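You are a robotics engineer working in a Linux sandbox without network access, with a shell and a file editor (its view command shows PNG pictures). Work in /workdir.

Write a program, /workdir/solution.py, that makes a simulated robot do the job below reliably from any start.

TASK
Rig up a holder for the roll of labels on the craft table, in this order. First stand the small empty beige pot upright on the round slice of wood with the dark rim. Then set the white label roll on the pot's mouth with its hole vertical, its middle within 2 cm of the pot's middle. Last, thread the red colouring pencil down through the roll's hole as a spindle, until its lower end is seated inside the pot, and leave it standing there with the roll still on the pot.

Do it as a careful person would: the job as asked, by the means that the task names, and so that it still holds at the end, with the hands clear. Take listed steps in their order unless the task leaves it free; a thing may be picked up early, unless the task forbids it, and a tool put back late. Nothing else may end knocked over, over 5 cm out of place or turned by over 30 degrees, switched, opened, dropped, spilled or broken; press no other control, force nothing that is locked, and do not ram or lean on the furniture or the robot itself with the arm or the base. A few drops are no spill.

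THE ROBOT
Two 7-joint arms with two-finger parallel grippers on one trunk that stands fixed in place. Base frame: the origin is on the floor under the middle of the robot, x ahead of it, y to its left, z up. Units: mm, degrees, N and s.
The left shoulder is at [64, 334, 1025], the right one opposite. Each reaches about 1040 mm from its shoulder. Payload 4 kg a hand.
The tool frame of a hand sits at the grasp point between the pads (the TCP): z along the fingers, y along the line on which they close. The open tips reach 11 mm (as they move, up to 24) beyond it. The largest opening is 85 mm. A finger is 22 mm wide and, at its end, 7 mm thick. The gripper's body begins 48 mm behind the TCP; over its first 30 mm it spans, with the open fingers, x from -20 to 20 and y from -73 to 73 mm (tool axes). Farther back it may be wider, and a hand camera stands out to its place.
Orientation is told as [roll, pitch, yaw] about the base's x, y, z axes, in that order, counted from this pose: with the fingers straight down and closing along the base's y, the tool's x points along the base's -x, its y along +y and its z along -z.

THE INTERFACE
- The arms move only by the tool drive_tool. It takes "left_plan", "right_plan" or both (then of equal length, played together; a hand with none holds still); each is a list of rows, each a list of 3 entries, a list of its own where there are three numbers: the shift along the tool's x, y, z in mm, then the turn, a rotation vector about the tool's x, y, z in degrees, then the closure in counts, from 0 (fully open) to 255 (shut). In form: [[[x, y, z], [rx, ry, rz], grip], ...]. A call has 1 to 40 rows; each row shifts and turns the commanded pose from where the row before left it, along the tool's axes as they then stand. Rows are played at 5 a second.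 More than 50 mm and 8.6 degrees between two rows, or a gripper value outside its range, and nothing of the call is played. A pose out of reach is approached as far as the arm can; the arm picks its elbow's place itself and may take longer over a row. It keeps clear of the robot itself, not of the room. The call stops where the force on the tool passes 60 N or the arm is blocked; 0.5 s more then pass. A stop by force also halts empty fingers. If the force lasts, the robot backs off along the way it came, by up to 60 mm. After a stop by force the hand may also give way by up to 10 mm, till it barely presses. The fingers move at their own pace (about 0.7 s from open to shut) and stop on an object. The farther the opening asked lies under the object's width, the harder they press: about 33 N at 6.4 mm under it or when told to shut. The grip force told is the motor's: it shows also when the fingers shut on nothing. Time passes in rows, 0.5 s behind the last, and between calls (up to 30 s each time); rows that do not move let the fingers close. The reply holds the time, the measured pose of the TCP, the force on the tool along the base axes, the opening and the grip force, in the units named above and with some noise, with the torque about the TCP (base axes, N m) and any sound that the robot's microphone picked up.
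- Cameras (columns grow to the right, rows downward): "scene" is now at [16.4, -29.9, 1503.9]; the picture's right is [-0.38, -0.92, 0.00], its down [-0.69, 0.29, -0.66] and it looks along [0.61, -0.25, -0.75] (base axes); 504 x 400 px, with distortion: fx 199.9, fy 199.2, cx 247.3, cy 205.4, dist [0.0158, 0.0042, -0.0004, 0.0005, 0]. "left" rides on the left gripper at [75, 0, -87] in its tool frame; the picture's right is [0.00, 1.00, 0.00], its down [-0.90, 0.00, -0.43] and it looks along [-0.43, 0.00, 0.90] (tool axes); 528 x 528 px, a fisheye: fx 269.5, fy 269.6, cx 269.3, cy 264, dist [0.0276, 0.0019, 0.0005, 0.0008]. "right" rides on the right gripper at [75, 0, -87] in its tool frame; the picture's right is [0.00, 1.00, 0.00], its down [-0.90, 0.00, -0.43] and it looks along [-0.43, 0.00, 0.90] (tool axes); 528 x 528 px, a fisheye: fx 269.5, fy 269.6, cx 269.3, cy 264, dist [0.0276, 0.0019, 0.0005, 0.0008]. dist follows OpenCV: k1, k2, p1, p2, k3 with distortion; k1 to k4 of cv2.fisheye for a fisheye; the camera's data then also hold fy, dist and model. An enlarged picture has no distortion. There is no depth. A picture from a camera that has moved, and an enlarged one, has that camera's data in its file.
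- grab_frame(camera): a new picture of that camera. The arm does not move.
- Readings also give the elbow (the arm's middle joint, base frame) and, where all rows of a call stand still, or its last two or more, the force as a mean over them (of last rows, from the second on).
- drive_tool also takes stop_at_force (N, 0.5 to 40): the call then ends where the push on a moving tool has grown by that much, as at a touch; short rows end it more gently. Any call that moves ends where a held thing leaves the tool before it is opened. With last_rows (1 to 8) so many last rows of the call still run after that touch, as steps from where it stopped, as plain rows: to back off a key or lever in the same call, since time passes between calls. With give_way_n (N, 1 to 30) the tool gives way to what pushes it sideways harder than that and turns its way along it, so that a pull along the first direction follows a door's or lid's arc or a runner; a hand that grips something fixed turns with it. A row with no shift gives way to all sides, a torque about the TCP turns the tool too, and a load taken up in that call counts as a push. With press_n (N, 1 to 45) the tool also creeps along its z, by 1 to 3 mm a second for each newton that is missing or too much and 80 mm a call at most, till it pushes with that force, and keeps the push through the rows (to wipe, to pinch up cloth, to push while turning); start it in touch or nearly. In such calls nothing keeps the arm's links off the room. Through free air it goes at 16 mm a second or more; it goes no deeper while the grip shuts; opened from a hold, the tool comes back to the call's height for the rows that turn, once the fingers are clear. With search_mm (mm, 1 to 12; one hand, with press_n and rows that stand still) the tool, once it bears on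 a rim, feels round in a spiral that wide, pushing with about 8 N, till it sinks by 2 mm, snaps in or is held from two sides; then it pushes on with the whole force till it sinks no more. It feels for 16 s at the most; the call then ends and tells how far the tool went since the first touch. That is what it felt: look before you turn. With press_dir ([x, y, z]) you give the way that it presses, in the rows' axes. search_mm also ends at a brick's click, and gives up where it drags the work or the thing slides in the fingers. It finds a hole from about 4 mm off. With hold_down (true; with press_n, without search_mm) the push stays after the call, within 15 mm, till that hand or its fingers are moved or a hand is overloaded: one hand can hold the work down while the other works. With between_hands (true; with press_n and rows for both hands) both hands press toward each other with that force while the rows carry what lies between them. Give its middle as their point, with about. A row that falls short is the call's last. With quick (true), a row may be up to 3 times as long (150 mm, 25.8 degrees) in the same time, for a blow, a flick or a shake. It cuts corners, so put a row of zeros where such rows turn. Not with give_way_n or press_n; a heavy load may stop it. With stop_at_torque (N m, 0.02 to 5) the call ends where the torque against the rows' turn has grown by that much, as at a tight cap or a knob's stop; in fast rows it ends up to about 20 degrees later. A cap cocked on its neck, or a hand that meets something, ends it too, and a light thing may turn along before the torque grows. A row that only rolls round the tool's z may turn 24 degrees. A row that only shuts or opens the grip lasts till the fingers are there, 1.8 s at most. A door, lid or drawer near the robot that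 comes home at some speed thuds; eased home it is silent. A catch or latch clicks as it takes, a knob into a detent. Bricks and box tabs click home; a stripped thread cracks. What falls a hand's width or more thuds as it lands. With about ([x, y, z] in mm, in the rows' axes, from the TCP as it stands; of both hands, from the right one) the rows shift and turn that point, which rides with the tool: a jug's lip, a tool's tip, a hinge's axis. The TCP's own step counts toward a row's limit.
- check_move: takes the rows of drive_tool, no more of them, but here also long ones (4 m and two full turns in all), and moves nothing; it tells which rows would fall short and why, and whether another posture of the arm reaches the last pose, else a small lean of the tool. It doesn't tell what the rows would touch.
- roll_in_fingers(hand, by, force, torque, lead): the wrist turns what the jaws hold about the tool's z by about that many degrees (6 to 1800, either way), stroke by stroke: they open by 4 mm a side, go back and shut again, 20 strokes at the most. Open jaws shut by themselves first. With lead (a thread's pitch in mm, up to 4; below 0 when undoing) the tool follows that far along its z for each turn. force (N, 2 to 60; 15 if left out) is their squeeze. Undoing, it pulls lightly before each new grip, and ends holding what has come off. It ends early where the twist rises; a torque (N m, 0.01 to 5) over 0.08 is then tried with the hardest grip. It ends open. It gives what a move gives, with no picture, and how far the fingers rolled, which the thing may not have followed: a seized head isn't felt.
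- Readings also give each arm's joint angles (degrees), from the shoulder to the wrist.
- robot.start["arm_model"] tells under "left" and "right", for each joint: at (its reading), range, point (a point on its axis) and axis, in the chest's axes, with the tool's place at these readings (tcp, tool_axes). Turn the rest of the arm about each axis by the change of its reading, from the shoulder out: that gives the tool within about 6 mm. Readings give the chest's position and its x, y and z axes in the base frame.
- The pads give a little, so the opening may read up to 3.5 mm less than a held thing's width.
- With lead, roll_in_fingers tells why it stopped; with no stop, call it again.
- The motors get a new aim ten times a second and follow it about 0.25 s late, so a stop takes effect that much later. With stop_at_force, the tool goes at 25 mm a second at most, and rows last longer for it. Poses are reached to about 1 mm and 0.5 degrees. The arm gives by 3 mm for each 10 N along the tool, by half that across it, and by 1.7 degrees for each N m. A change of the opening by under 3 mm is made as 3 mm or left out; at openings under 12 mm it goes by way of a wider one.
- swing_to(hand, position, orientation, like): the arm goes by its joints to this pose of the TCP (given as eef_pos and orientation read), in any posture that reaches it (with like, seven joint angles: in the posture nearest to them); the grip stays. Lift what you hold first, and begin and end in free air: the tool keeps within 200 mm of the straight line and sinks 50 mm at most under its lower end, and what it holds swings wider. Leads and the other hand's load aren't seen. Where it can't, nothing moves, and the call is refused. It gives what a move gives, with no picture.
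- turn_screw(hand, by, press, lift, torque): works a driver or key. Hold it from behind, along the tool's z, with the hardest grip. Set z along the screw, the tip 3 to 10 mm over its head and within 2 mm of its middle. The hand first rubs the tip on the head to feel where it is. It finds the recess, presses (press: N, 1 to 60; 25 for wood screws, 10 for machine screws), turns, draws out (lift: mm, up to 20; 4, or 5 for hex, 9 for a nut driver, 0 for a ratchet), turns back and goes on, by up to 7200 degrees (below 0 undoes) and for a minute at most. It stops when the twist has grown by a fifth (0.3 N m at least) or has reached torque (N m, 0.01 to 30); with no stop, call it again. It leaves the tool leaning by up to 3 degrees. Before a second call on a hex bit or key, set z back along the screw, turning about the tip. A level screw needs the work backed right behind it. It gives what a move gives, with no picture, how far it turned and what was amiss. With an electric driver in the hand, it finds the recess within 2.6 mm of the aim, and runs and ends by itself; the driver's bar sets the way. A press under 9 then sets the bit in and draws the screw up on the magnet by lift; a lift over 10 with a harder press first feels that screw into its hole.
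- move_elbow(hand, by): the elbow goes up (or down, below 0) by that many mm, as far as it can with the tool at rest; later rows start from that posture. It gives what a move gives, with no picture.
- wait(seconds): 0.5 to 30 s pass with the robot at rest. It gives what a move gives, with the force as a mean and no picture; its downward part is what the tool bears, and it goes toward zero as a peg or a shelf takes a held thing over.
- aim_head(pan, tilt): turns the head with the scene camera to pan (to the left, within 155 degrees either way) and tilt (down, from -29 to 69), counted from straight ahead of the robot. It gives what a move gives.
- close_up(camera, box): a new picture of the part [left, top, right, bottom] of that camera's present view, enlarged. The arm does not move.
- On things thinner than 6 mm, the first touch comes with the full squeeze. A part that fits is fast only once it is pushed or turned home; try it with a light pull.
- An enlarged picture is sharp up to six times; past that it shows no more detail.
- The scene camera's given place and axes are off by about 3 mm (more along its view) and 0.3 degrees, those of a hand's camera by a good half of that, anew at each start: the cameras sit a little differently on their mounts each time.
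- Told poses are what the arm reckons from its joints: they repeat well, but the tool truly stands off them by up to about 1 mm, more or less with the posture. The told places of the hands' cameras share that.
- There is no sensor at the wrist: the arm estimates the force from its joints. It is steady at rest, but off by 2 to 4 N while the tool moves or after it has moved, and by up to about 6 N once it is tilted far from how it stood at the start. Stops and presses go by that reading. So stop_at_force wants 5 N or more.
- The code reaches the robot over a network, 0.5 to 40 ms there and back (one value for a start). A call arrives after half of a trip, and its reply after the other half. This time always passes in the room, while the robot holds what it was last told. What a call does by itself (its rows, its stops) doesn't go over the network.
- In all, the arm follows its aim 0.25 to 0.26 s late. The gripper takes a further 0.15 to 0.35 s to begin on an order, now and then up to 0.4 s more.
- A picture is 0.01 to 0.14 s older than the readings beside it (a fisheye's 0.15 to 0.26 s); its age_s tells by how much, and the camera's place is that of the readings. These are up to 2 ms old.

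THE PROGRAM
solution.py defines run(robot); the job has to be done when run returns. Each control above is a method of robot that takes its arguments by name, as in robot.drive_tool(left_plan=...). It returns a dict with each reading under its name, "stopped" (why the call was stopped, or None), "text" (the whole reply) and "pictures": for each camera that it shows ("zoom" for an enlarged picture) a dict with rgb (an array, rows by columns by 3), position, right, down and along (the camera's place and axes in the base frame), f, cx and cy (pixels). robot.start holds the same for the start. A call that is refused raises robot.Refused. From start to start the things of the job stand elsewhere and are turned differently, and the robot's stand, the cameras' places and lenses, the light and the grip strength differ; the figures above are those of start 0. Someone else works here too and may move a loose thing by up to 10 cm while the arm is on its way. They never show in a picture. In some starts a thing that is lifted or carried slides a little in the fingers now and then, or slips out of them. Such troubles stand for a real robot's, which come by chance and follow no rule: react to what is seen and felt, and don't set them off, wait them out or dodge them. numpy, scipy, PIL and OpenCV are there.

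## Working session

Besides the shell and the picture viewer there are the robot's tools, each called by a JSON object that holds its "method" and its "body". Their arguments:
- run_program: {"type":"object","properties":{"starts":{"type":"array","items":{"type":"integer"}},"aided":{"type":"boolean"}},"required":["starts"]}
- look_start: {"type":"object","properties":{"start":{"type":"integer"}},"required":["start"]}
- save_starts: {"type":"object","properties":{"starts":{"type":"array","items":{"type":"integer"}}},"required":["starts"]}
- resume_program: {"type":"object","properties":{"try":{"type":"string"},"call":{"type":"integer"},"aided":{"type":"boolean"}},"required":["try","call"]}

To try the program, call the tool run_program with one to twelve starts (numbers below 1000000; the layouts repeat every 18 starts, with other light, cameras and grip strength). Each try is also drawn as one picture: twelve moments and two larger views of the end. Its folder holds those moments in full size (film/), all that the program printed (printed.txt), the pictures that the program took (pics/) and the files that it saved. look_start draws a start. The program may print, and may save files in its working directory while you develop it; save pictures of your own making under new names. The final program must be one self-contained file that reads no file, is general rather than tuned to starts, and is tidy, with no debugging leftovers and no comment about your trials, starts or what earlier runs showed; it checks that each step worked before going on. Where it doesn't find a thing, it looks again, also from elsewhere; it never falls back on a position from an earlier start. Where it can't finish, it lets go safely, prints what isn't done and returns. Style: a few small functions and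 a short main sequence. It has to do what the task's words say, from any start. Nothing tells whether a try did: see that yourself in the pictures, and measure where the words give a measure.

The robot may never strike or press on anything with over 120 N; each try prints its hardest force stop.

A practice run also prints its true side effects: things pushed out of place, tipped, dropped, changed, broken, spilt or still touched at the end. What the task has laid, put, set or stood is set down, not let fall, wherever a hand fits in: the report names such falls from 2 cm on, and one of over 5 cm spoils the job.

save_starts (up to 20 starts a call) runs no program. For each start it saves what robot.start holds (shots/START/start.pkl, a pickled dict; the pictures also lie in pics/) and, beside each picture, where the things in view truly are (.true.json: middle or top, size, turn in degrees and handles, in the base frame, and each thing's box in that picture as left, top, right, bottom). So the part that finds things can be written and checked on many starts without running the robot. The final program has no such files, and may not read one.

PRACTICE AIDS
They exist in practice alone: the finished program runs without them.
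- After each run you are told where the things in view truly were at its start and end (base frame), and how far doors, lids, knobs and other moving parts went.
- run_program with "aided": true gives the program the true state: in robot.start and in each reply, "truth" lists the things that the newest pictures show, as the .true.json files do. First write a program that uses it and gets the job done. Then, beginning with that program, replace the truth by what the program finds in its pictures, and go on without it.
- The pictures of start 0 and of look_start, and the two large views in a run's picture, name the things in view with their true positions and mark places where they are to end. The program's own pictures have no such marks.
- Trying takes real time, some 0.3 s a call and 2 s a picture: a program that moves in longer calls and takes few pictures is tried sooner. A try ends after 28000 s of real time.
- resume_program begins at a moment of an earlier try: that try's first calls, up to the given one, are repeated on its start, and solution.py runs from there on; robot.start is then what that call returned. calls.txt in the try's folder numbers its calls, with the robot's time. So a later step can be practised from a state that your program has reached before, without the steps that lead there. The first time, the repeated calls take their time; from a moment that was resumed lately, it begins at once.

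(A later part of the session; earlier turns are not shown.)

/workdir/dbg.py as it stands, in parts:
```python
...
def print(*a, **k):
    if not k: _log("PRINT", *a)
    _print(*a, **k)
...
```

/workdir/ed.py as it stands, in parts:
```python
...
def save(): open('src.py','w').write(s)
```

View /workdir/pics/a.png

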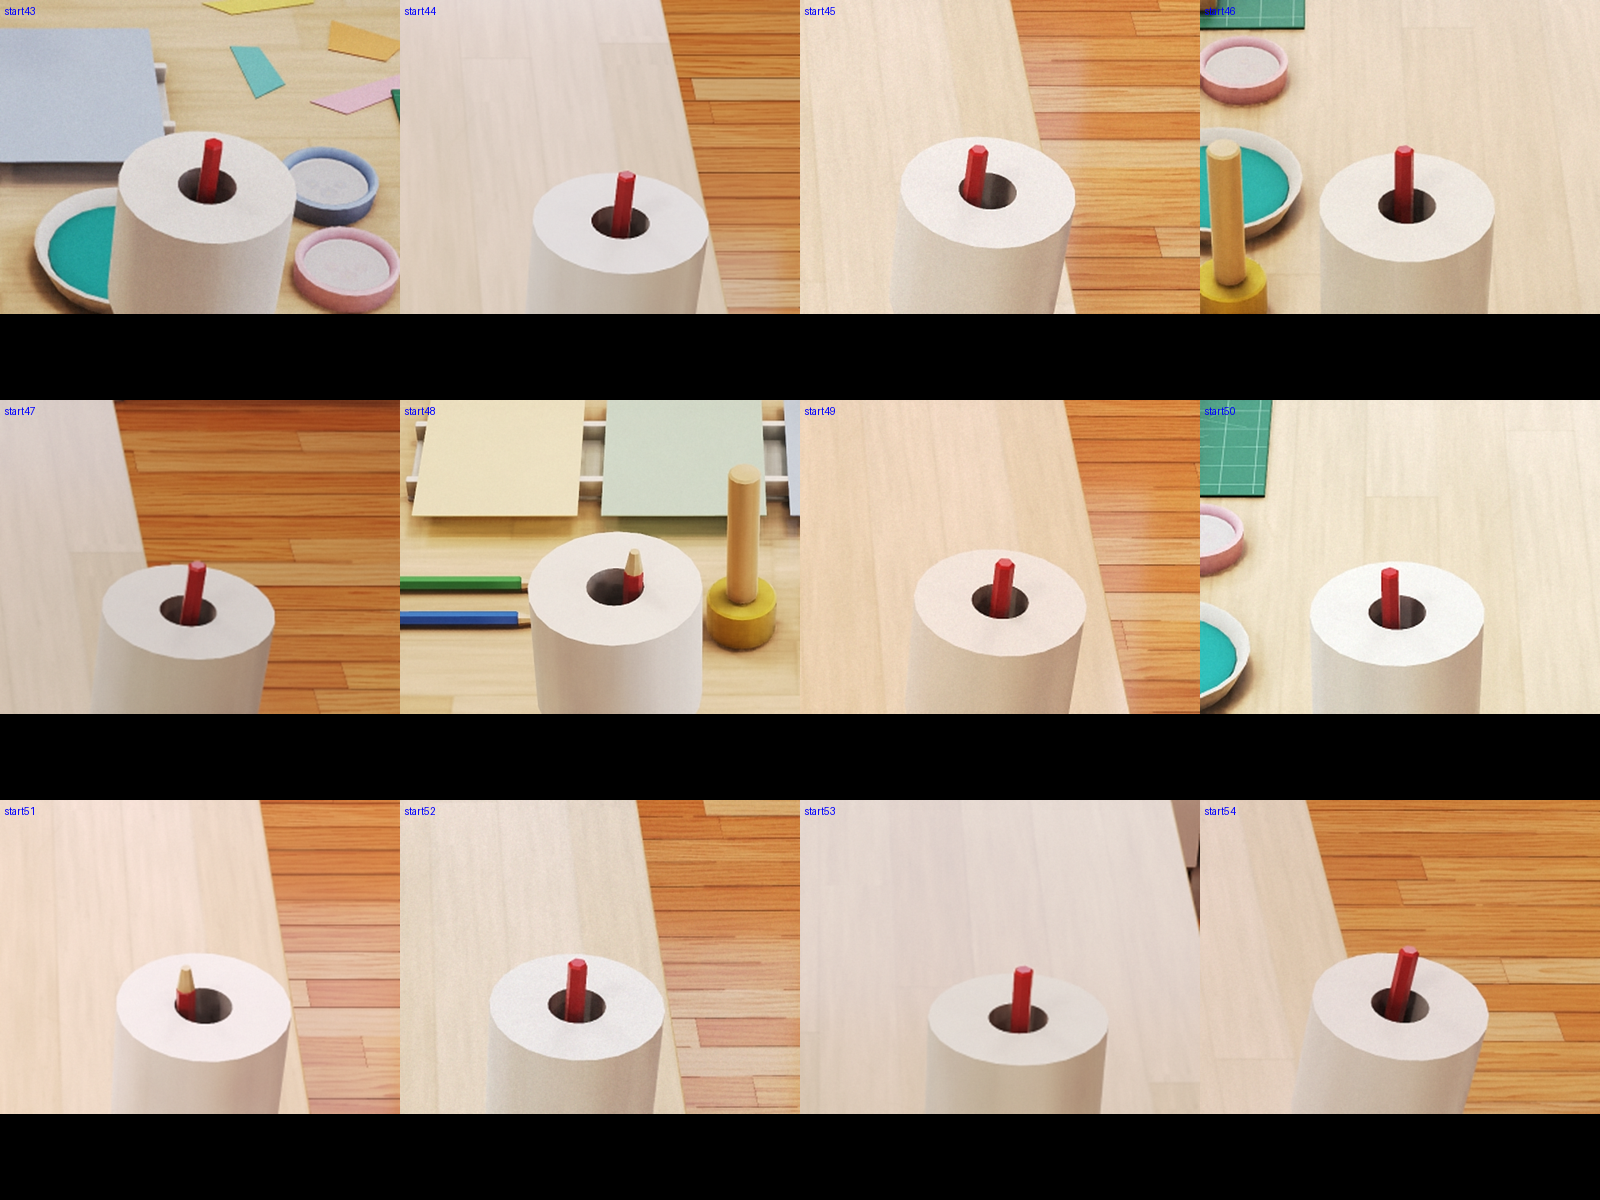

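{"method": "run_program", "body": {"starts": [55,56,57,58,59,60,61,62,63,64,65,66], "aided": false}}

```text
start 55: the program ran to its end; ended at 313 s after 183 calls; force stops 0; side effects: none; picture: runs/016_start55/film.png
truly, at the start (base frame, mm): stir stick pot middle [691.0, -262.0, 900.0], turned 58.0 degrees; wood round middle [674.0, -16.0, 864.0], turned 113.0 degrees; label roll middle [650.0, 277.0, 890.0], turned 60.0 degrees; colouring pencil middle [615.0, 185.0, 863.0], turned 6.0 degrees
truly, at the end (base frame, mm): stir stick pot middle [674.0, -15.0, 908.0], turned 80.0 degrees; wood round middle [674.0, -16.0, 864.0], turned 113.0 degrees; label roll middle [674.0, -14.0, 978.0], turned 40.0 degrees; colouring pencil middle [677.0, -13.0, 951.0], turned 149.0 degrees
truly, parts that move: pencil sharpener crank turns from 0 (shut) to 360 (open) degrees: 0 at the start, 0 to 0 on the way, 0 at the end; roller embosser crank turns from 0 (shut) to 360 (open) degrees: 0 at the start, 0 to 0 on the way, 0 at the end
Setback: the wood round is not to be seen where it was
The holder is rigged.

start 56: the program ran to its end; ended at 295 s after 165 calls; force stops 0; side effects: none; picture: runs/016_start56/film.png
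truly, at the start (base frame, mm): stir stick pot middle [806.0, 16.0, 900.0], turned 7.0 degrees; wood round middle [643.0, -2.0, 864.0], turned 94.0 degrees; label roll middle [656.0, -163.0, 890.0], turned -72.0 degrees; colouring pencil middle [471.0, -77.0, 863.0], turned -132.0 degrees; pencil sharpener crank middle [323.0, 120.0, 954.0], turned to 0.0 degrees (shut 0.0, open 360.0); pencil sharpener middle [390.0, 120.0, 922.0], turned 0.0 degrees; gold foil seal middle [420.0, 270.0, 874.0], turned 180.0 degrees; gold foil seal middle [360.0, 270.0, 874.0], turned 180.0 degrees; gold foil seal middle [480.0, 270.0, 874.0], turned 180.0 degrees; foil seal rack middle [420.0, 270.0, 867.0], turned 180.0 degrees; colouring pencil middle [589.0, 131.0, 863.0], turned 180.0 degrees; colouring pencil middle [589.0, 103.0, 863.0], turned 180.0 degrees; greeting card middle [637.0, 235.0, 874.0], turned 180.0 degrees; seal embosser lever middle [390.0, 515.0, 993.0], turned to -0.0 degrees (shut 0.0, open 55.0); roller embosser crank middle [730.0, 356.0, 995.0], turned to 0.0 degrees (shut 0.0, open 360.0); seal embosser middle [390.0, 470.0, 888.0], turned 0.0 degrees
truly, at the end (base frame, mm): stir stick pot middle [643.0, -1.0, 908.0], turned -8.0 degrees; wood round middle [643.0, -2.0, 864.0], turned 94.0 degrees; label roll middle [643.0, -2.0, 978.0], turned -15.0 degrees; colouring pencil middle [640.0, -2.0, 951.0], turned -179.0 degrees; seal embosser lever middle [390.0, 515.0, 993.0], turned to -0.0 degrees (shut 0.0, open 55.0); seal embosser middle [390.0, 470.0, 888.0], turned 0.0 degrees; roller embosser crank middle [730.0, 356.0, 995.0], turned to 0.0 degrees (shut 0.0, open 360.0); gold foil seal middle [480.0, 270.0, 874.0], turned 180.0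 degrees; gold foil seal middle [420.0, 270.0, 874.0], turned 180.0 degrees; roller embosser roller middle [730.0, 470.0, 923.0], turned to -0.0 degrees (shut 0.0, open 360.0); foil seal rack middle [420.0, 270.0, 867.0], turned 180.0 degrees; gold foil seal middle [360.0, 270.0, 874.0], turned 180.0 degrees; roller embosser middle [730.0, 470.0, 927.0], turned 90.0 degrees
truly, parts that move: pencil sharpener crank turns from 0 (shut) to 360 (open) degrees: 0 at the start, 0 to 0 on the way, 0 at the end; seal embosser lever turns from 0 (shut) to 55 (open) degrees: -0 at the start, -0 to -0 on the way, -0 at the end; roller embosser crank turns from 0 (shut) to 360 (open) degrees: 0 at the start, 0 to 0 on the way, 0 at the end; roller embosser roller turns from 0 (shut) to 360 (open) degrees: -0 at the start, -0 to -0 on the way, -0 at the end
Setback: the pot slid in the fingers
The holder is rigged.

start 57: the program ran to its end; ended at 215 s after 136 calls; force stops 0; side effects: none; picture: runs/016_start57/film.png
truly, at the start (base frame, mm): stir stick pot middle [875.0, 16.0, 900.0], turned 120.0 degrees; wood round middle [667.0, -43.0, 864.0], turned 4.0 degrees; label roll middle [430.0, 14.0, 890.0], turned -82.0 degrees; colouring pencil middle [665.0, 52.0, 863.0], turned 7.0 degrees; pencil sharpener crank middle [323.0, 170.0, 954.0], turned to 0.0 degrees (shut 0.0, open 360.0); pencil sharpener middle [390.0, 170.0, 922.0], turned 0.0 degrees; gold foil seal middle [420.0, 320.0, 874.0], turned -180.0 degrees; gold foil seal middle [360.0, 320.0, 874.0], turned -180.0 degrees; gold foil seal middle [480.0, 320.0, 874.0], turned -180.0 degrees; foil seal rack middle [420.0, 320.0, 867.0], turned -180.0 degrees; colouring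 pencil middle [589.0, 181.0, 863.0], turned -180.0 degrees; colouring pencil middle [589.0, 153.0, 863.0], turned -180.0 degrees; greeting card middle [637.0, 285.0, 874.0], turned -180.0 degrees; seal embosser lever middle [390.0, 565.0, 993.0], turned to -0.0 degrees (shut 0.0, open 55.0); roller embosser crank middle [730.0, 406.0, 995.0], turned to 0.0 degrees (shut 0.0, open 360.0); seal embosser middle [390.0, 520.0, 888.0], turned 0.0 degrees
truly, at the end (base frame, mm): stir stick pot middle [667.0, -43.0, 908.0], turned 110.0 degrees; wood round middle [667.0, -43.0, 864.0], turned 4.0 degrees; label roll middle [668.0, -42.0, 978.0], turned -100.0 degrees; colouring pencil middle [667.0, -43.0, 951.0], turned 178.0 degrees; seal embosser lever middle [390.0, 565.0, 993.0], turned to -0.0 degrees (shut 0.0, open 55.0); seal embosser middle [390.0, 520.0, 888.0], turned 0.0 degrees; roller embosser crank middle [730.0, 406.0, 995.0], turned to 0.0 degrees (shut 0.0, open 360.0); gold foil seal middle [480.0, 320.0, 874.0], turned -180.0 degrees; gold foil seal middle [420.0, 320.0, 874.0], turned -180.0 degrees; foil seal rack middle [420.0, 320.0, 867.0], turned -180.0 degrees; gold foil seal middle [360.0, 320.0, 874.0], turned -180.0 degrees; roller embosser roller middle [730.0, 520.0, 923.0], turned to -0.0 degrees (shut 0.0, open 360.0); pencil sharpener crank middle [323.0, 170.0, 954.0], turned to 0.0 degrees (shut 0.0, open 360.0); roller embosser middle [730.0, 520.0, 927.0], turned 90.0 degrees; greeting card middle [637.0, 285.0, 874.0], turned -180.0 degrees; pencil sharpener middle [390.0, 170.0, 922.0], turned 0.0 degrees
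truly, parts that move: pencil sharpener crank turns from 0 (shut) to 360 (open) degrees: 0 at the start, 0 to 0 on the way, 0 at the end; seal embosser lever turns from 0 (shut) to 55 (open) degrees: -0 at the start, -0 to -0 on the way, -0 at the end; roller embosser crank turns from 0 (shut) to 360 (open) degrees: 0 at the start, 0 to 0 on the way, 0 at the end; roller embosser roller turns from 0 (shut) to 360 (open) degrees: -0 at the start, -0 to -0 on the way, -0 at the end
The holder is rigged.

start 58: the program ran to its end; ended at 223 s after 136 calls; force stops 0; side effects: none; picture: runs/016_start58/film.png
truly, at the start (base frame, mm): stir stick pot middle [977.0, -63.0, 900.0], turned -130.0 degrees; wood round middle [823.0, -216.0, 864.0], turned 80.0 degrees; label roll middle [546.0, -172.0, 890.0], turned 118.0 degrees; colouring pencil middle [669.0, -11.0, 863.0], turned -36.0 degrees; pencil sharpener crank middle [323.0, 70.0, 954.0], turned to 0.0 degrees (shut 0.0, open 360.0); pencil sharpener middle [390.0, 70.0, 922.0], turned 0.0 degrees; gold foil seal middle [360.0, 220.0, 874.0], turned 180.0 degrees; gold foil seal middle [420.0, 220.0, 874.0], turned 180.0 degrees; foil seal rack middle [420.0, 220.0, 867.0], turned 180.0 degrees; gold foil seal middle [480.0, 220.0, 874.0], turned 180.0 degrees; colouring pencil middle [589.0, 81.0, 863.0], turned 180.0 degrees; colouring pencil middle [589.0, 53.0, 863.0], turned 180.0 degrees; seal embosser lever middle [390.0, 465.0, 993.0], turned to -0.0 degrees (shut 0.0, open 55.0); greeting card middle [637.0, 185.0, 874.0], turned 180.0 degrees
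truly, at the end (base frame, mm): stir stick pot middle [824.0, -216.0, 908.0], turned -142.0 degrees; wood round middle [823.0, -216.0, 864.0], turned 80.0 degrees; label roll middle [825.0, -216.0, 978.0], turned 112.0 degrees; colouring pencil middle [825.0, -216.0, 951.0], turned -48.0 degrees; seal embosser lever middle [390.0, 465.0, 993.0], turned to -0.0 degrees (shut 0.0, open 55.0); seal embosser middle [390.0, 420.0, 888.0], turned 0.0 degrees; roller embosser crank middle [730.0, 306.0, 995.0], turned to 0.0 degrees (shut 0.0, open 360.0); roller embosser roller middle [730.0, 420.0, 923.0], turned to -0.0 degrees (shut 0.0, open 360.0); roller embosser middle [730.0, 420.0, 927.0], turned 90.0 degrees; gold foil seal middle [480.0, 220.0, 874.0], turned 180.0 degrees; gold foil seal middle [420.0, 220.0, 874.0], turned 180.0 degrees; foil seal rack middle [420.0, 220.0, 867.0], turned 180.0 degrees; gold foil seal middle [360.0, 220.0, 874.0], turned 180.0 degrees
truly, parts that move: pencil sharpener crank turns from 0 (shut) to 360 (open) degrees: 0 at the start, 0 to 0 on the way, 0 at the end; seal embosser lever turns from 0 (shut) to 55 (open) degrees: -0 at the start, -0 to -0 on the way, -0 at the end; roller embosser crank turns from 0 (shut) to 360 (open) degrees: 0 at the start, 0 to 0 on the way, 0 at the end; roller embosser roller turns from 0 (shut) to 360 (open) degrees: -0 at the start, -0 to -0 on the way, -0 at the end
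The holder is rigged.

start 59: the program ran to its end; ended at 291 s after 161 calls; force stops 0; side effects: none; picture: runs/016_start59/film.png
truly, at the start (base frame, mm): stir stick pot middle [939.0, -72.0, 900.0], turned -62.0 degrees; wood round middle [628.0, -154.0, 864.0], turned -88.0 degrees; label roll middle [352.0, -58.0, 890.0], turned -30.0 degrees; colouring pencil middle [496.0, -62.0, 863.0], turned -80.0 degrees; pencil sharpener crank middle [323.0, 70.0, 954.0], turned to 0.0 degrees (shut 0.0, open 360.0); pencil sharpener middle [390.0, 70.0, 922.0], turned 0.0 degrees; gold foil seal middle [360.0, 220.0, 874.0], turned 180.0 degrees; gold foil seal middle [420.0, 220.0, 874.0], turned 180.0 degrees; foil seal rack middle [420.0, 220.0, 867.0], turned 180.0 degrees; gold foil seal middle [480.0, 220.0, 874.0], turned 180.0 degrees; colouring pencil middle [589.0, 81.0, 863.0], turned 180.0 degrees; colouring pencil middle [589.0, 53.0, 863.0], turned 180.0 degrees; seal embosser lever middle [390.0, 465.0, 993.0], turned to -0.0 degrees (shut 0.0, open 55.0); greeting card middle [637.0, 185.0, 874.0], turned 180.0 degrees; seal embosser middle [390.0, 420.0, 888.0], turned 0.0 degrees; roller embosser crank middle [730.0, 306.0, 995.0], turned to 0.0 degrees (shut 0.0, open 360.0)
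truly, at the end (base frame, mm): stir stick pot middle [627.0, -155.0, 908.0], turned -59.0 degrees; wood round middle [628.0, -154.0, 864.0], turned -88.0 degrees; label roll middle [627.0, -155.0, 978.0], turned -19.0 degrees; colouring pencil middle [629.0, -154.0, 951.0], turned -101.0 degrees; seal embosser lever middle [390.0, 465.0, 993.0], turned to -0.0 degrees (shut 0.0, open 55.0); seal embosser middle [390.0, 420.0, 888.0], turned 0.0 degrees; roller embosser crank middle [730.0, 306.0, 995.0], turned to 0.0 degrees (shut 0.0, open 360.0); roller embosser roller middle [730.0, 420.0, 923.0], turned to -0.0 degrees (shut 0.0, open 360.0); gold foil seal middle [420.0, 220.0, 874.0], turned 180.0 degrees; roller embosser middle [730.0, 420.0, 927.0], turned 90.0 degrees; gold foil seal middle [480.0, 220.0, 874.0], turned 180.0 degrees; foil seal rack middle [420.0, 220.0, 867.0], turned 180.0 degrees; gold foil seal middle [360.0, 220.0, 874.0], turned 180.0 degrees
truly, parts that move: pencil sharpener crank turns from 0 (shut) to 360 (open) degrees: 0 at the start, 0 to 0 on the way, 0 at the end; seal embosser lever turns from 0 (shut) to 55 (open) degrees: -0 at the start, -0 to -0 on the way, -0 at the end; roller embosser crank turns from 0 (shut) to 360 (open) degrees: 0 at the start, 0 to 0 on the way, 0 at the end; roller embosser roller turns from 0 (shut) to 360 (open) degrees: -0 at the start, -0 to -0 on the way, -0 at the end
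Setback: the label roll is not to be seen where it was
The holder is rigged.

start 60: the program ran to its end; ended at 274 s after 162 calls; force stops 0; side effects: none; picture: runs/016_start60/film.png
truly, at the start (base frame, mm): stir stick pot middle [924.0, 41.0, 900.0], turned 139.0 degrees; wood round middle [771.0, -84.0, 864.0], turned -102.0 degrees; label roll middle [404.0, -66.0, 890.0], turned 121.0 degrees; colouring pencil middle [601.0, -44.0, 863.0], turned 43.0 degrees; pencil sharpener crank middle [373.0, 170.0, 954.0], turned to 0.0 degrees (shut 0.0, open 360.0); pencil sharpener middle [440.0, 170.0, 922.0], turned 0.0 degrees; gold foil seal middle [410.0, 320.0, 874.0], turned 180.0 degrees; gold foil seal middle [470.0, 320.0, 874.0], turned 180.0 degrees; foil seal rack middle [470.0, 320.0, 867.0], turned 180.0 degrees; gold foil seal middle [530.0, 320.0, 874.0], turned 180.0 degrees; colouring pencil middle [639.0, 181.0, 863.0], turned 180.0 degrees; colouring pencil middle [639.0, 153.0, 863.0], turned 180.0 degrees; greeting card middle [687.0, 285.0, 874.0], turned 180.0 degrees; seal embosser lever middle [440.0, 565.0, 993.0], turned to -0.0 degrees (shut 0.0, open 55.0); seal embosser middle [440.0, 520.0, 888.0], turned 0.0 degrees; roller embosser crank middle [780.0, 406.0, 995.0], turned to 0.0 degrees (shut 0.0, open 360.0)
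truly, at the end (base frame, mm): stir stick pot middle [770.0, -85.0, 908.0], turned 127.0 degrees; wood round middle [771.0, -84.0, 864.0], turned -102.0 degrees; label roll middle [771.0, -85.0, 978.0], turned 124.0 degrees; colouring pencil middle [772.0, -86.0, 951.0], turned 93.0 degrees; seal embosser lever middle [440.0, 565.0, 993.0], turned to -0.0 degrees (shut 0.0, open 55.0); seal embosser middle [440.0, 520.0, 888.0], turned 0.0 degrees; gold foil seal middle [470.0, 320.0, 874.0], turned 180.0 degrees; gold foil seal middle [410.0, 320.0, 874.0], turned 180.0 degrees; gold foil seal middle [530.0, 320.0, 874.0], turned 180.0 degrees; foil seal rack middle [470.0, 320.0, 867.0], turned 180.0 degrees; roller embosser crank middle [780.0, 406.0, 995.0], turned to 0.0 degrees (shut 0.0, open 360.0); pencil sharpener crank middle [373.0, 170.0, 954.0], turned to 0.0 degrees (shut 0.0, open 360.0); pencil sharpener middle [440.0, 170.0, 922.0], turned 0.0 degrees; roller embosser roller middle [780.0, 520.0, 923.0], turned to -0.0 degrees (shut 0.0, open 360.0)
truly, parts that move: pencil sharpener crank turns from 0 (shut) to 360 (open) degrees: 0 at the start, 0 to 0 on the way, 0 at the end; seal embosser lever turns from 0 (shut) to 55 (open) degrees: -0 at the start, -0 to -0 on the way, -0 at the end; roller embosser crank turns from 0 (shut) to 360 (open) degrees: 0 at the start, 0 to 0 on the way, 0 at the end; roller embosser roller turns from 0 (shut) to 360 (open) degrees: -0 at the start, -0 to -0 on the way, -0 at the end
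Setback: the label roll is not to be seen where it was
The holder is rigged.

start 61: the program ran to its end; ended at 381 s after 212 calls; force stops 0; side effects: none; picture: runs/016_start61/film.png
truly, at the start (base frame, mm): stir stick pot middle [518.0, -256.0, 900.0], turned 70.0 degrees; wood round middle [640.0, -125.0, 864.0], turned -27.0 degrees; label roll middle [522.0, 227.0, 890.0], turned -115.0 degrees; colouring pencil middle [607.0, 148.0, 863.0], turned -176.0 degrees
truly, at the end (base frame, mm): stir stick pot middle [640.0, -125.0, 908.0], turned 85.0 degrees; wood round middle [640.0, -125.0, 864.0], turned -27.0 degrees; label roll middle [642.0, -126.0, 978.0], turned -147.0 degrees; colouring pencil middle [640.0, -125.0, 951.0], turned 142.0 degrees; pencil sharpener crank middle [770.0, 428.0, 954.0], turned to 0.0 degrees (shut 0.0, open 360.0)
truly, parts that move: pencil sharpener crank turns from 0 (shut) to 360 (open) degrees: 0 at the start, 0 to 0 on the way, 0 at the end; roller embosser crank turns from 0 (shut) to 360 (open) degrees: 0 at the start, 0 to 0 on the way, 0 at the end
Setback: the left hand was stopped: stopped in row 19 (left hand): the held thing left the tool; the commanded pose is now the measured one
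Setback: the right hand was stopped: stopped in row 8 (right hand): the held thing left the tool; the commanded pose is now the measured one
The holder is rigged.

start 62: the program ran to its end; ended at 211 s after 132 calls; force stops 0; side effects: none; picture: runs/016_start62/film.png
truly, at the start (base frame, mm): stir stick pot middle [897.0, -15.0, 900.0], turned -63.0 degrees; wood round middle [757.0, -116.0, 864.0], turned -11.0 degrees; label roll middle [637.0, -158.0, 890.0], turned 136.0 degrees; colouring pencil middle [423.0, -19.0, 863.0], turned 16.0 degrees; pencil sharpener crank middle [373.0, 120.0, 954.0], turned to 0.0 degrees (shut 0.0, open 360.0); pencil sharpener middle [440.0, 120.0, 922.0], turned 0.0 degrees; gold foil seal middle [410.0, 270.0, 874.0], turned 180.0 degrees; gold foil seal middle [470.0, 270.0, 874.0], turned 180.0 degrees; foil seal rack middle [470.0, 270.0, 867.0], turned 180.0 degrees; gold foil seal middle [530.0, 270.0, 874.0], turned 180.0 degrees; colouring pencil middle [639.0, 103.0, 863.0], turned 180.0 degrees; colouring pencil middle [639.0, 131.0, 863.0], turned 180.0 degrees
truly, at the end (base frame, mm): stir stick pot middle [757.0, -116.0, 908.0], turned -72.0 degrees; wood round middle [757.0, -116.0, 864.0], turned -11.0 degrees; label roll middle [757.0, -116.0, 978.0], turned -171.0 degrees; colouring pencil middle [759.0, -117.0, 951.0], turned -33.0 degrees; seal embosser lever middle [440.0, 515.0, 993.0], turned to -0.0 degrees (shut 0.0, open 55.0); seal embosser middle [440.0, 470.0, 888.0], turned 0.0 degrees; gold foil seal middle [470.0, 270.0, 874.0], turned 180.0 degrees; gold foil seal middle [410.0, 270.0, 874.0], turned 180.0 degrees; gold foil seal middle [530.0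, 270.0, 874.0], turned 180.0 degrees; foil seal rack middle [470.0, 270.0, 867.0], turned 180.0 degrees; roller embosser crank middle [780.0, 356.0, 995.0], turned to 0.0 degrees (shut 0.0, open 360.0); roller embosser roller middle [780.0, 470.0, 923.0], turned to -0.0 degrees (shut 0.0, open 360.0); pencil sharpener crank middle [373.0, 120.0, 954.0], turned to 0.0 degrees (shut 0.0, open 360.0)
truly, parts that move: pencil sharpener crank turns from 0 (shut) to 360 (open) degrees: 0 at the start, 0 to 0 on the way, 0 at the end; seal embosser lever turns from 0 (shut) to 55 (open) degrees: -0 at the start, -0 to -0 on the way, -0 at the end; roller embosser crank turns from 0 (shut) to 360 (open) degrees: 0 at the start, 0 to 0 on the way, 0 at the end; roller embosser roller turns from 0 (shut) to 360 (open) degrees: -0 at the start, -0 to -0 on the way, -0 at the end
The holder is rigged.

start 63: the program ran to its end; ended at 245 s after 137 calls; force stops 0; side effects: none; picture: runs/016_start63/film.png
truly, at the start (base frame, mm): stir stick pot middle [906.0, -101.0, 900.0], turned -72.0 degrees; wood round middle [629.0, -128.0, 864.0], turned -7.0 degrees; label roll middle [425.0, -87.0, 890.0], turned -130.0 degrees; colouring pencil middle [657.0, -65.0, 863.0], turned -179.0 degrees; pencil sharpener crank middle [323.0, 120.0, 954.0], turned to 0.0 degrees (shut 0.0, open 360.0); pencil sharpener middle [390.0, 120.0, 922.0], turned 0.0 degrees; gold foil seal middle [360.0, 270.0, 874.0], turned 180.0 degrees; gold foil seal middle [420.0, 270.0, 874.0], turned 180.0 degrees; foil seal rack middle [420.0, 270.0, 867.0], turned 180.0 degrees; gold foil seal middle [480.0, 270.0, 874.0], turned 180.0 degrees; colouring pencil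 middle [589.0, 131.0, 863.0], turned 180.0 degrees; colouring pencil middle [589.0, 103.0, 863.0], turned 180.0 degrees; greeting card middle [637.0, 235.0, 874.0], turned 180.0 degrees; seal embosser lever middle [390.0, 515.0, 993.0], turned to -0.0 degrees (shut 0.0, open 55.0)
truly, at the end (base frame, mm): stir stick pot middle [630.0, -129.0, 908.0], turned -65.0 degrees; wood round middle [629.0, -128.0, 864.0], turned -7.0 degrees; label roll middle [630.0, -128.0, 978.0], turned -118.0 degrees; colouring pencil middle [631.0, -129.0, 951.0], turned -63.0 degrees; seal embosser lever middle [390.0, 515.0, 993.0], turned to -0.0 degrees (shut 0.0, open 55.0); seal embosser middle [390.0, 470.0, 888.0], turned 0.0 degrees; roller embosser crank middle [730.0, 356.0, 995.0], turned to 0.0 degrees (shut 0.0, open 360.0); gold foil seal middle [420.0, 270.0, 874.0], turned 180.0 degrees; gold foil seal middle [480.0, 270.0, 874.0], turned 180.0 degrees; roller embosser roller middle [730.0, 470.0, 923.0], turned to -0.0 degrees (shut 0.0, open 360.0); foil seal rack middle [420.0, 270.0, 867.0], turned 180.0 degrees; gold foil seal middle [360.0, 270.0, 874.0], turned 180.0 degrees; roller embosser middle [730.0, 470.0, 927.0], turned 90.0 degrees
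truly, parts that move: pencil sharpener crank turns from 0 (shut) to 360 (open) degrees: 0 at the start, 0 to 0 on the way, 0 at the end; seal embosser lever turns from 0 (shut) to 55 (open) degrees: -0 at the start, -0 to -0 on the way, -0 at the end; roller embosser crank turns from 0 (shut) to 360 (open) degrees: 0 at the start, 0 to 0 on the way, 0 at the end; roller embosser roller turns from 0 (shut) to 360 (open) degrees: -0 at the start, -0 to -0 on the way, -0 at the end
The holder is rigged.

start 64: the program ran to its end; ended at 370 s after 201 calls; force stops 0; side effects: none; picture: runs/016_start64/film.png
truly, at the start (base frame, mm): stir stick pot middle [881.0, -112.0, 900.0], turned -170.0 degrees; wood round middle [663.0, -35.0, 864.0], turned 172.0 degrees; label roll middle [465.0, -44.0, 890.0], turned -85.0 degrees; colouring pencil middle [594.0, -39.0, 863.0], turned -92.0 degrees; pencil sharpener crank middle [323.0, 70.0, 954.0], turned to 0.0 degrees (shut 0.0, open 360.0); pencil sharpener middle [390.0, 70.0, 922.0], turned 0.0 degrees; gold foil seal middle [360.0, 220.0, 874.0], turned 180.0 degrees; gold foil seal middle [420.0, 220.0, 874.0], turned 180.0 degrees; foil seal rack middle [420.0, 220.0, 867.0], turned 180.0 degrees; gold foil seal middle [480.0, 220.0, 874.0], turned 180.0 degrees; seal embosser lever middle [390.0, 465.0, 993.0], turned to -0.0 degrees (shut 0.0, open 55.0); colouring pencil middle [589.0, 81.0, 863.0], turned 180.0 degrees; colouring pencil middle [589.0, 53.0, 863.0], turned 180.0 degrees; greeting card middle [637.0, 185.0, 874.0], turned 180.0 degrees; seal embosser middle [390.0, 420.0, 888.0], turned 0.0 degrees
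truly, at the end (base frame, mm): stir stick pot middle [664.0, -36.0, 908.0], turned -171.0 degrees; wood round middle [663.0, -35.0, 864.0], turned 172.0 degrees; label roll middle [665.0, -36.0, 978.0], turned -87.0 degrees; colouring pencil middle [665.0, -39.0, 951.0], turned 11.0 degrees; seal embosser lever middle [390.0, 465.0, 993.0], turned to -0.0 degrees (shut 0.0, open 55.0); seal embosser middle [390.0, 420.0, 888.0], turned 0.0 degrees; roller embosser crank middle [730.0, 306.0, 995.0], turned to 0.0 degrees (shut 0.0, open 360.0); roller embosser roller middle [730.0, 420.0, 923.0], turned to -0.0 degrees (shut 0.0, open 360.0); roller embosser middle [730.0, 420.0, 927.0], turned 90.0 degrees; gold foil seal middle [480.0, 220.0, 874.0], turned 180.0 degrees; gold foil seal middle [420.0, 220.0, 874.0], turned 180.0 degrees; foil seal rack middle [420.0, 220.0, 867.0], turned 180.0 degrees; gold foil seal middle [360.0, 220.0, 874.0], turned 180.0 degrees
truly, parts that move: pencil sharpener crank turns from 0 (shut) to 360 (open) degrees: 0 at the start, 0 to 0 on the way, 0 at the end; seal embosser lever turns from 0 (shut) to 55 (open) degrees: -0 at the start, -0 to -0 on the way, -0 at the end; roller embosser crank turns from 0 (shut) to 360 (open) degrees: 0 at the start, 0 to 0 on the way, 0 at the end; roller embosser roller turns from 0 (shut) to 360 (open) degrees: -0 at the start, -0 to -0 on the way, -0 at the end
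Setback: the pot slid in the fingers
Setback: the label roll slid in the fingers
The holder is rigged.

start 65: the program ran to its end; ended at 417 s after 219 calls; force stops 0; side effects: none; picture: runs/016_start65/film.png
truly, at the start (base frame, mm): stir stick pot middle [701.0, 33.0, 900.0], turned -94.0 degrees; wood round middle [815.0, -167.0, 864.0], turned -11.0 degrees; label roll middle [546.0, 49.0, 890.0], turned 167.0 degrees; colouring pencil middle [403.0, -14.0, 863.0], turned -26.0 degrees; pencil sharpener crank middle [323.0, 120.0, 954.0], turned to 0.0 degrees (shut 0.0, open 360.0); pencil sharpener middle [390.0, 120.0, 922.0], turned 0.0 degrees; gold foil seal middle [360.0, 270.0, 874.0], turned 180.0 degrees; gold foil seal middle [420.0, 270.0, 874.0], turned 180.0 degrees; foil seal rack middle [420.0, 270.0, 867.0], turned 180.0 degrees; gold foil seal middle [480.0, 270.0, 874.0], turned 180.0 degrees; colouring pencil middle [589.0, 131.0, 863.0], turned 180.0 degrees; colouring pencil middle [589.0, 103.0, 863.0], turned 180.0 degrees; seal embosser lever middle [390.0, 515.0, 993.0], turned to -0.0 degrees (shut 0.0, open 55.0)
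truly, at the end (base frame, mm): stir stick pot middle [814.0, -167.0, 908.0], turned -111.0 degrees; wood round middle [815.0, -167.0, 864.0], turned -11.0 degrees; label roll middle [815.0, -168.0, 978.0], turned 124.0 degrees; colouring pencil middle [813.0, -165.0, 951.0], turned -124.0 degrees; seal embosser lever middle [390.0, 515.0, 993.0], turned to -0.0 degrees (shut 0.0, open 55.0); seal embosser middle [390.0, 470.0, 888.0], turned 0.0 degrees; roller embosser crank middle [730.0, 356.0, 995.0], turned to 0.0 degrees (shut 0.0, open 360.0); gold foil seal middle [480.0, 270.0, 874.0], turned 180.0 degrees; gold foil seal middle [420.0, 270.0, 874.0], turned 180.0 degrees; roller embosser roller middle [730.0, 470.0, 923.0], turned to -0.0 degrees (shut 0.0, open 360.0); foil seal rack middle [420.0, 270.0, 867.0], turned 180.0 degrees; gold foil seal middle [360.0, 270.0, 874.0], turned 180.0 degrees; roller embosser middle [730.0, 470.0, 927.0], turned 90.0 degrees
truly, parts that move: pencil sharpener crank turns from 0 (shut) to 360 (open) degrees: 0 at the start, 0 to 0 on the way, 0 at the end; seal embosser lever turns from 0 (shut) to 55 (open) degrees: -0 at the start, -0 to -0 on the way, -0 at the end; roller embosser crank turns from 0 (shut) to 360 (open) degrees: 0 at the start, 0 to 0 on the way, 0 at the end; roller embosser roller turns from 0 (shut) to 360 (open) degrees: -0 at the start, -0 to -0 on the way, -0 at the end
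Setback: the left hand was stopped: stopped in row 8 (left hand): the held thing left the tool; the commanded pose is now the measured one
Setback: the right hand was stopped: stopped in row 13 (right hand): the held thing left the tool; the commanded pose is now the measured one
The holder is rigged.

start 66: the program ran to its end; ended at 376 s after 203 calls; force stops 0; side effects: none; picture: runs/016_start66/film.png
truly, at the start (base frame, mm): stir stick pot middle [505.0, -249.0, 900.0], turned 43.0 degrees; wood round middle [609.0, 38.0, 864.0], turned -17.0 degrees; label roll middle [567.0, 169.0, 890.0], turned 70.0 degrees; colouring pencil middle [737.0, 268.0, 863.0], turned 15.0 degrees
truly, at the end (base frame, mm): stir stick pot middle [608.0, 38.0, 908.0], turned 71.0 degrees; wood round middle [609.0, 38.0, 864.0], turned -17.0 degrees; label roll middle [607.0, 39.0, 978.0], turned 53.0 degrees; colouring pencil middle [606.0, 39.0, 951.0], turned -87.0 degrees; pencil sharpener crank middle [770.0, 427.0, 954.0], turned to 0.0 degrees (shut 0.0, open 360.0)
truly, parts that move: pencil sharpener crank turns from 0 (shut) to 360 (open) degrees: 0 at the start, 0 to 0 on the way, 0 at the end; roller embosser crank turns from 0 (shut) to 360 (open) degrees: 0 at the start, 0 to 0 on the way, 0 at the end
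Setback: the right hand was stopped: stopped in row 5 (right hand): the held thing left the tool; the commanded pose is now the measured one
Setback: the left hand was stopped: stopped in row 17 (left hand): the held thing left the tool; the commanded pose is now the measured one
The holder is rigged.
```

```bash
cd /workdir && cmp src.py solution.py && cmp solution.py runs/016_start66/solution.py && python3 - <<'E'
import glob,re
from PIL import Image, ImageDraw
for s in (61,65,66):
    L=[l.split() for l in open(f'runs/016_start{s}/calls.txt')]
    print(s,' '.join({'drive_tool':'d','swing_to':'S','grab_frame':'g','close_up':'z','check_move':f'\n   PLAN@{l[1]}:','aim_head':'h'}[l[3]] for l in L if len(l)>3))
W=Image.new('RGB',(1500,1170))
for i,r in enumerate(sorted(glob.glob('runs/016_*'))):
    im=Image.open(sorted(glob.glob(r+'/pics/*zoom.png'))[-3]); im.thumbnail((250,200)); ImageDraw.Draw(im).text((5,5),r[-7:],fill='blue'); W.paste(im,(250*(i%6),200*(i//6)))
for j,s in enumerate((61,65,66)):
    fs=sorted(glob.glob(f'runs/016_start{s}/film/*.png'))[6:]
    for i,f in enumerate(fs):
        im=Image.open(f); w,h=im.size; im=im.crop((int(w*.25),int(h*.25),int(w*.75),int(h*.8))).resize((250,250)); ImageDraw.Draw(im).text((5,5),f'{s} '+f.split('_')[-1],fill='blue'); W.paste(im,(250*i,410+253*j))
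W.save('pics/a.png')
E
```

```text
61 S S h g g g z z z S g S g S S g S g S S 
   PLAN@59.6: d g d g d g d d g d d g d g d g d g g z z d g d g d d d d d d S z z z S 
   PLAN@107.0: d g d g d g d d g d d g d g d g d g d g d g d g g z z d g d d d d d d S z z z z z z S 
   PLAN@157.9: d g d g d g d d d d d d d d d d d d S z z z S g S g S S g S g S z z z S 
   PLAN@235.6: d g d g d g d d d d d d d d d d d d S z z z S g S g S S g S g S z z z S 
   PLAN@319.1: d g d g d g d d d d d d d d d d z z d z z d d d d d d d d S z z z z z z
65 S S h g g g z z z S g S g S S g S g S S 
   PLAN@57.3: d g d g d g d d g d d g d g d g d g g z z d g d g d d d d d d S z z z S 
   PLAN@105.3: d g d g d g d d g d d g d g d g d g d g d g d g g z z d g d d d d d d S z z z z z z S 
   PLAN@155.9: d g d g d g d d d d d d d d d d d S z z z S g S g S S g S g S z z z S 
   PLAN@228.6: d g d g d g d d d d d d d d d d S z z z S g S g S S g S g S z z z S 
   PLAN@305.9: S S 
   PLAN@318.0: S S 
   PLAN@330.1: S S 
   PLAN@342.3: d g d g d g d d d d d d d d d d d z z d z z d d d d d d d d S z z z z z z
66 S S h g g g z z z S g S g S S g S g S S 
   PLAN@60.1: d g d g d g d d g d d g d g d g d g d g d g g z z d g d g d d d d d d S z z z S 
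   PLAN@111.6: d g d g d g d d g d d d d d S z z z S g S g S S g S g S S 
   PLAN@182.4: d g d g d g d d g d d g d g d g d g g z z d g d d d d d d S z z z z z z S 
   PLAN@227.2: d g d g d g d d d d d d d d d d d d S z z z S g S g S S g S g S z z z S 
   PLAN@306.4: d g d g d g d d d d d d d d d d z z d z z d d d d d d d d S z z z z z z
```

View /workdir/pics/a.png

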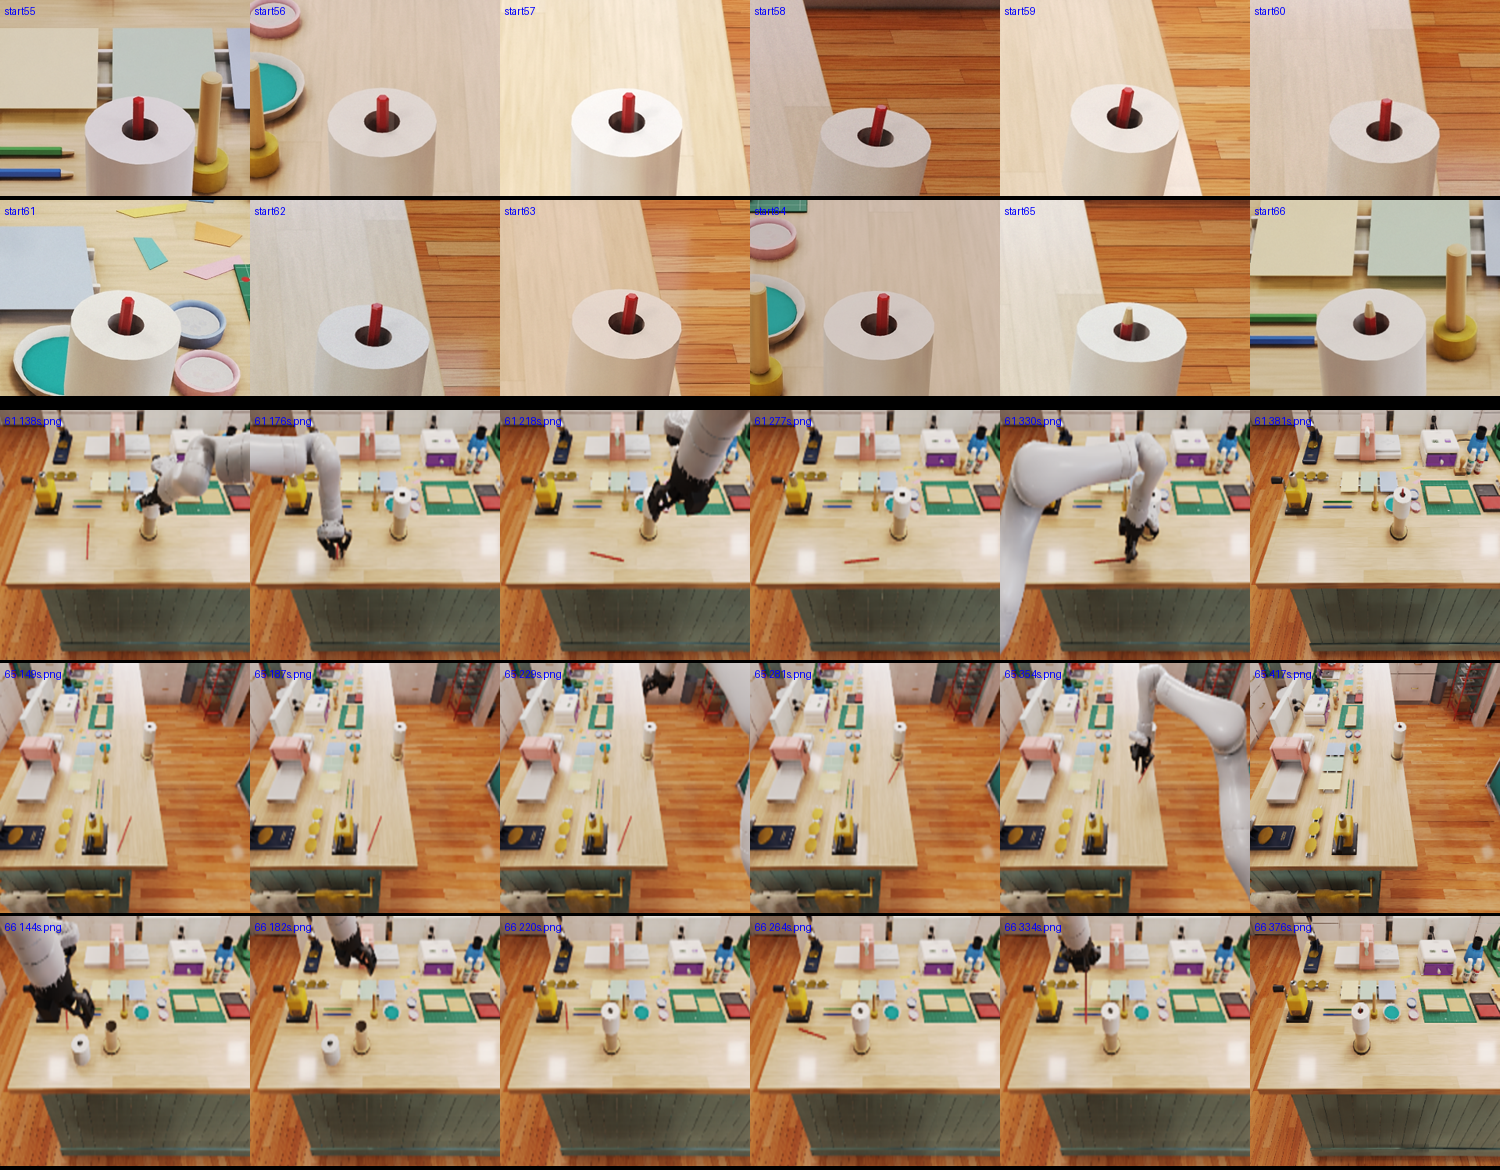

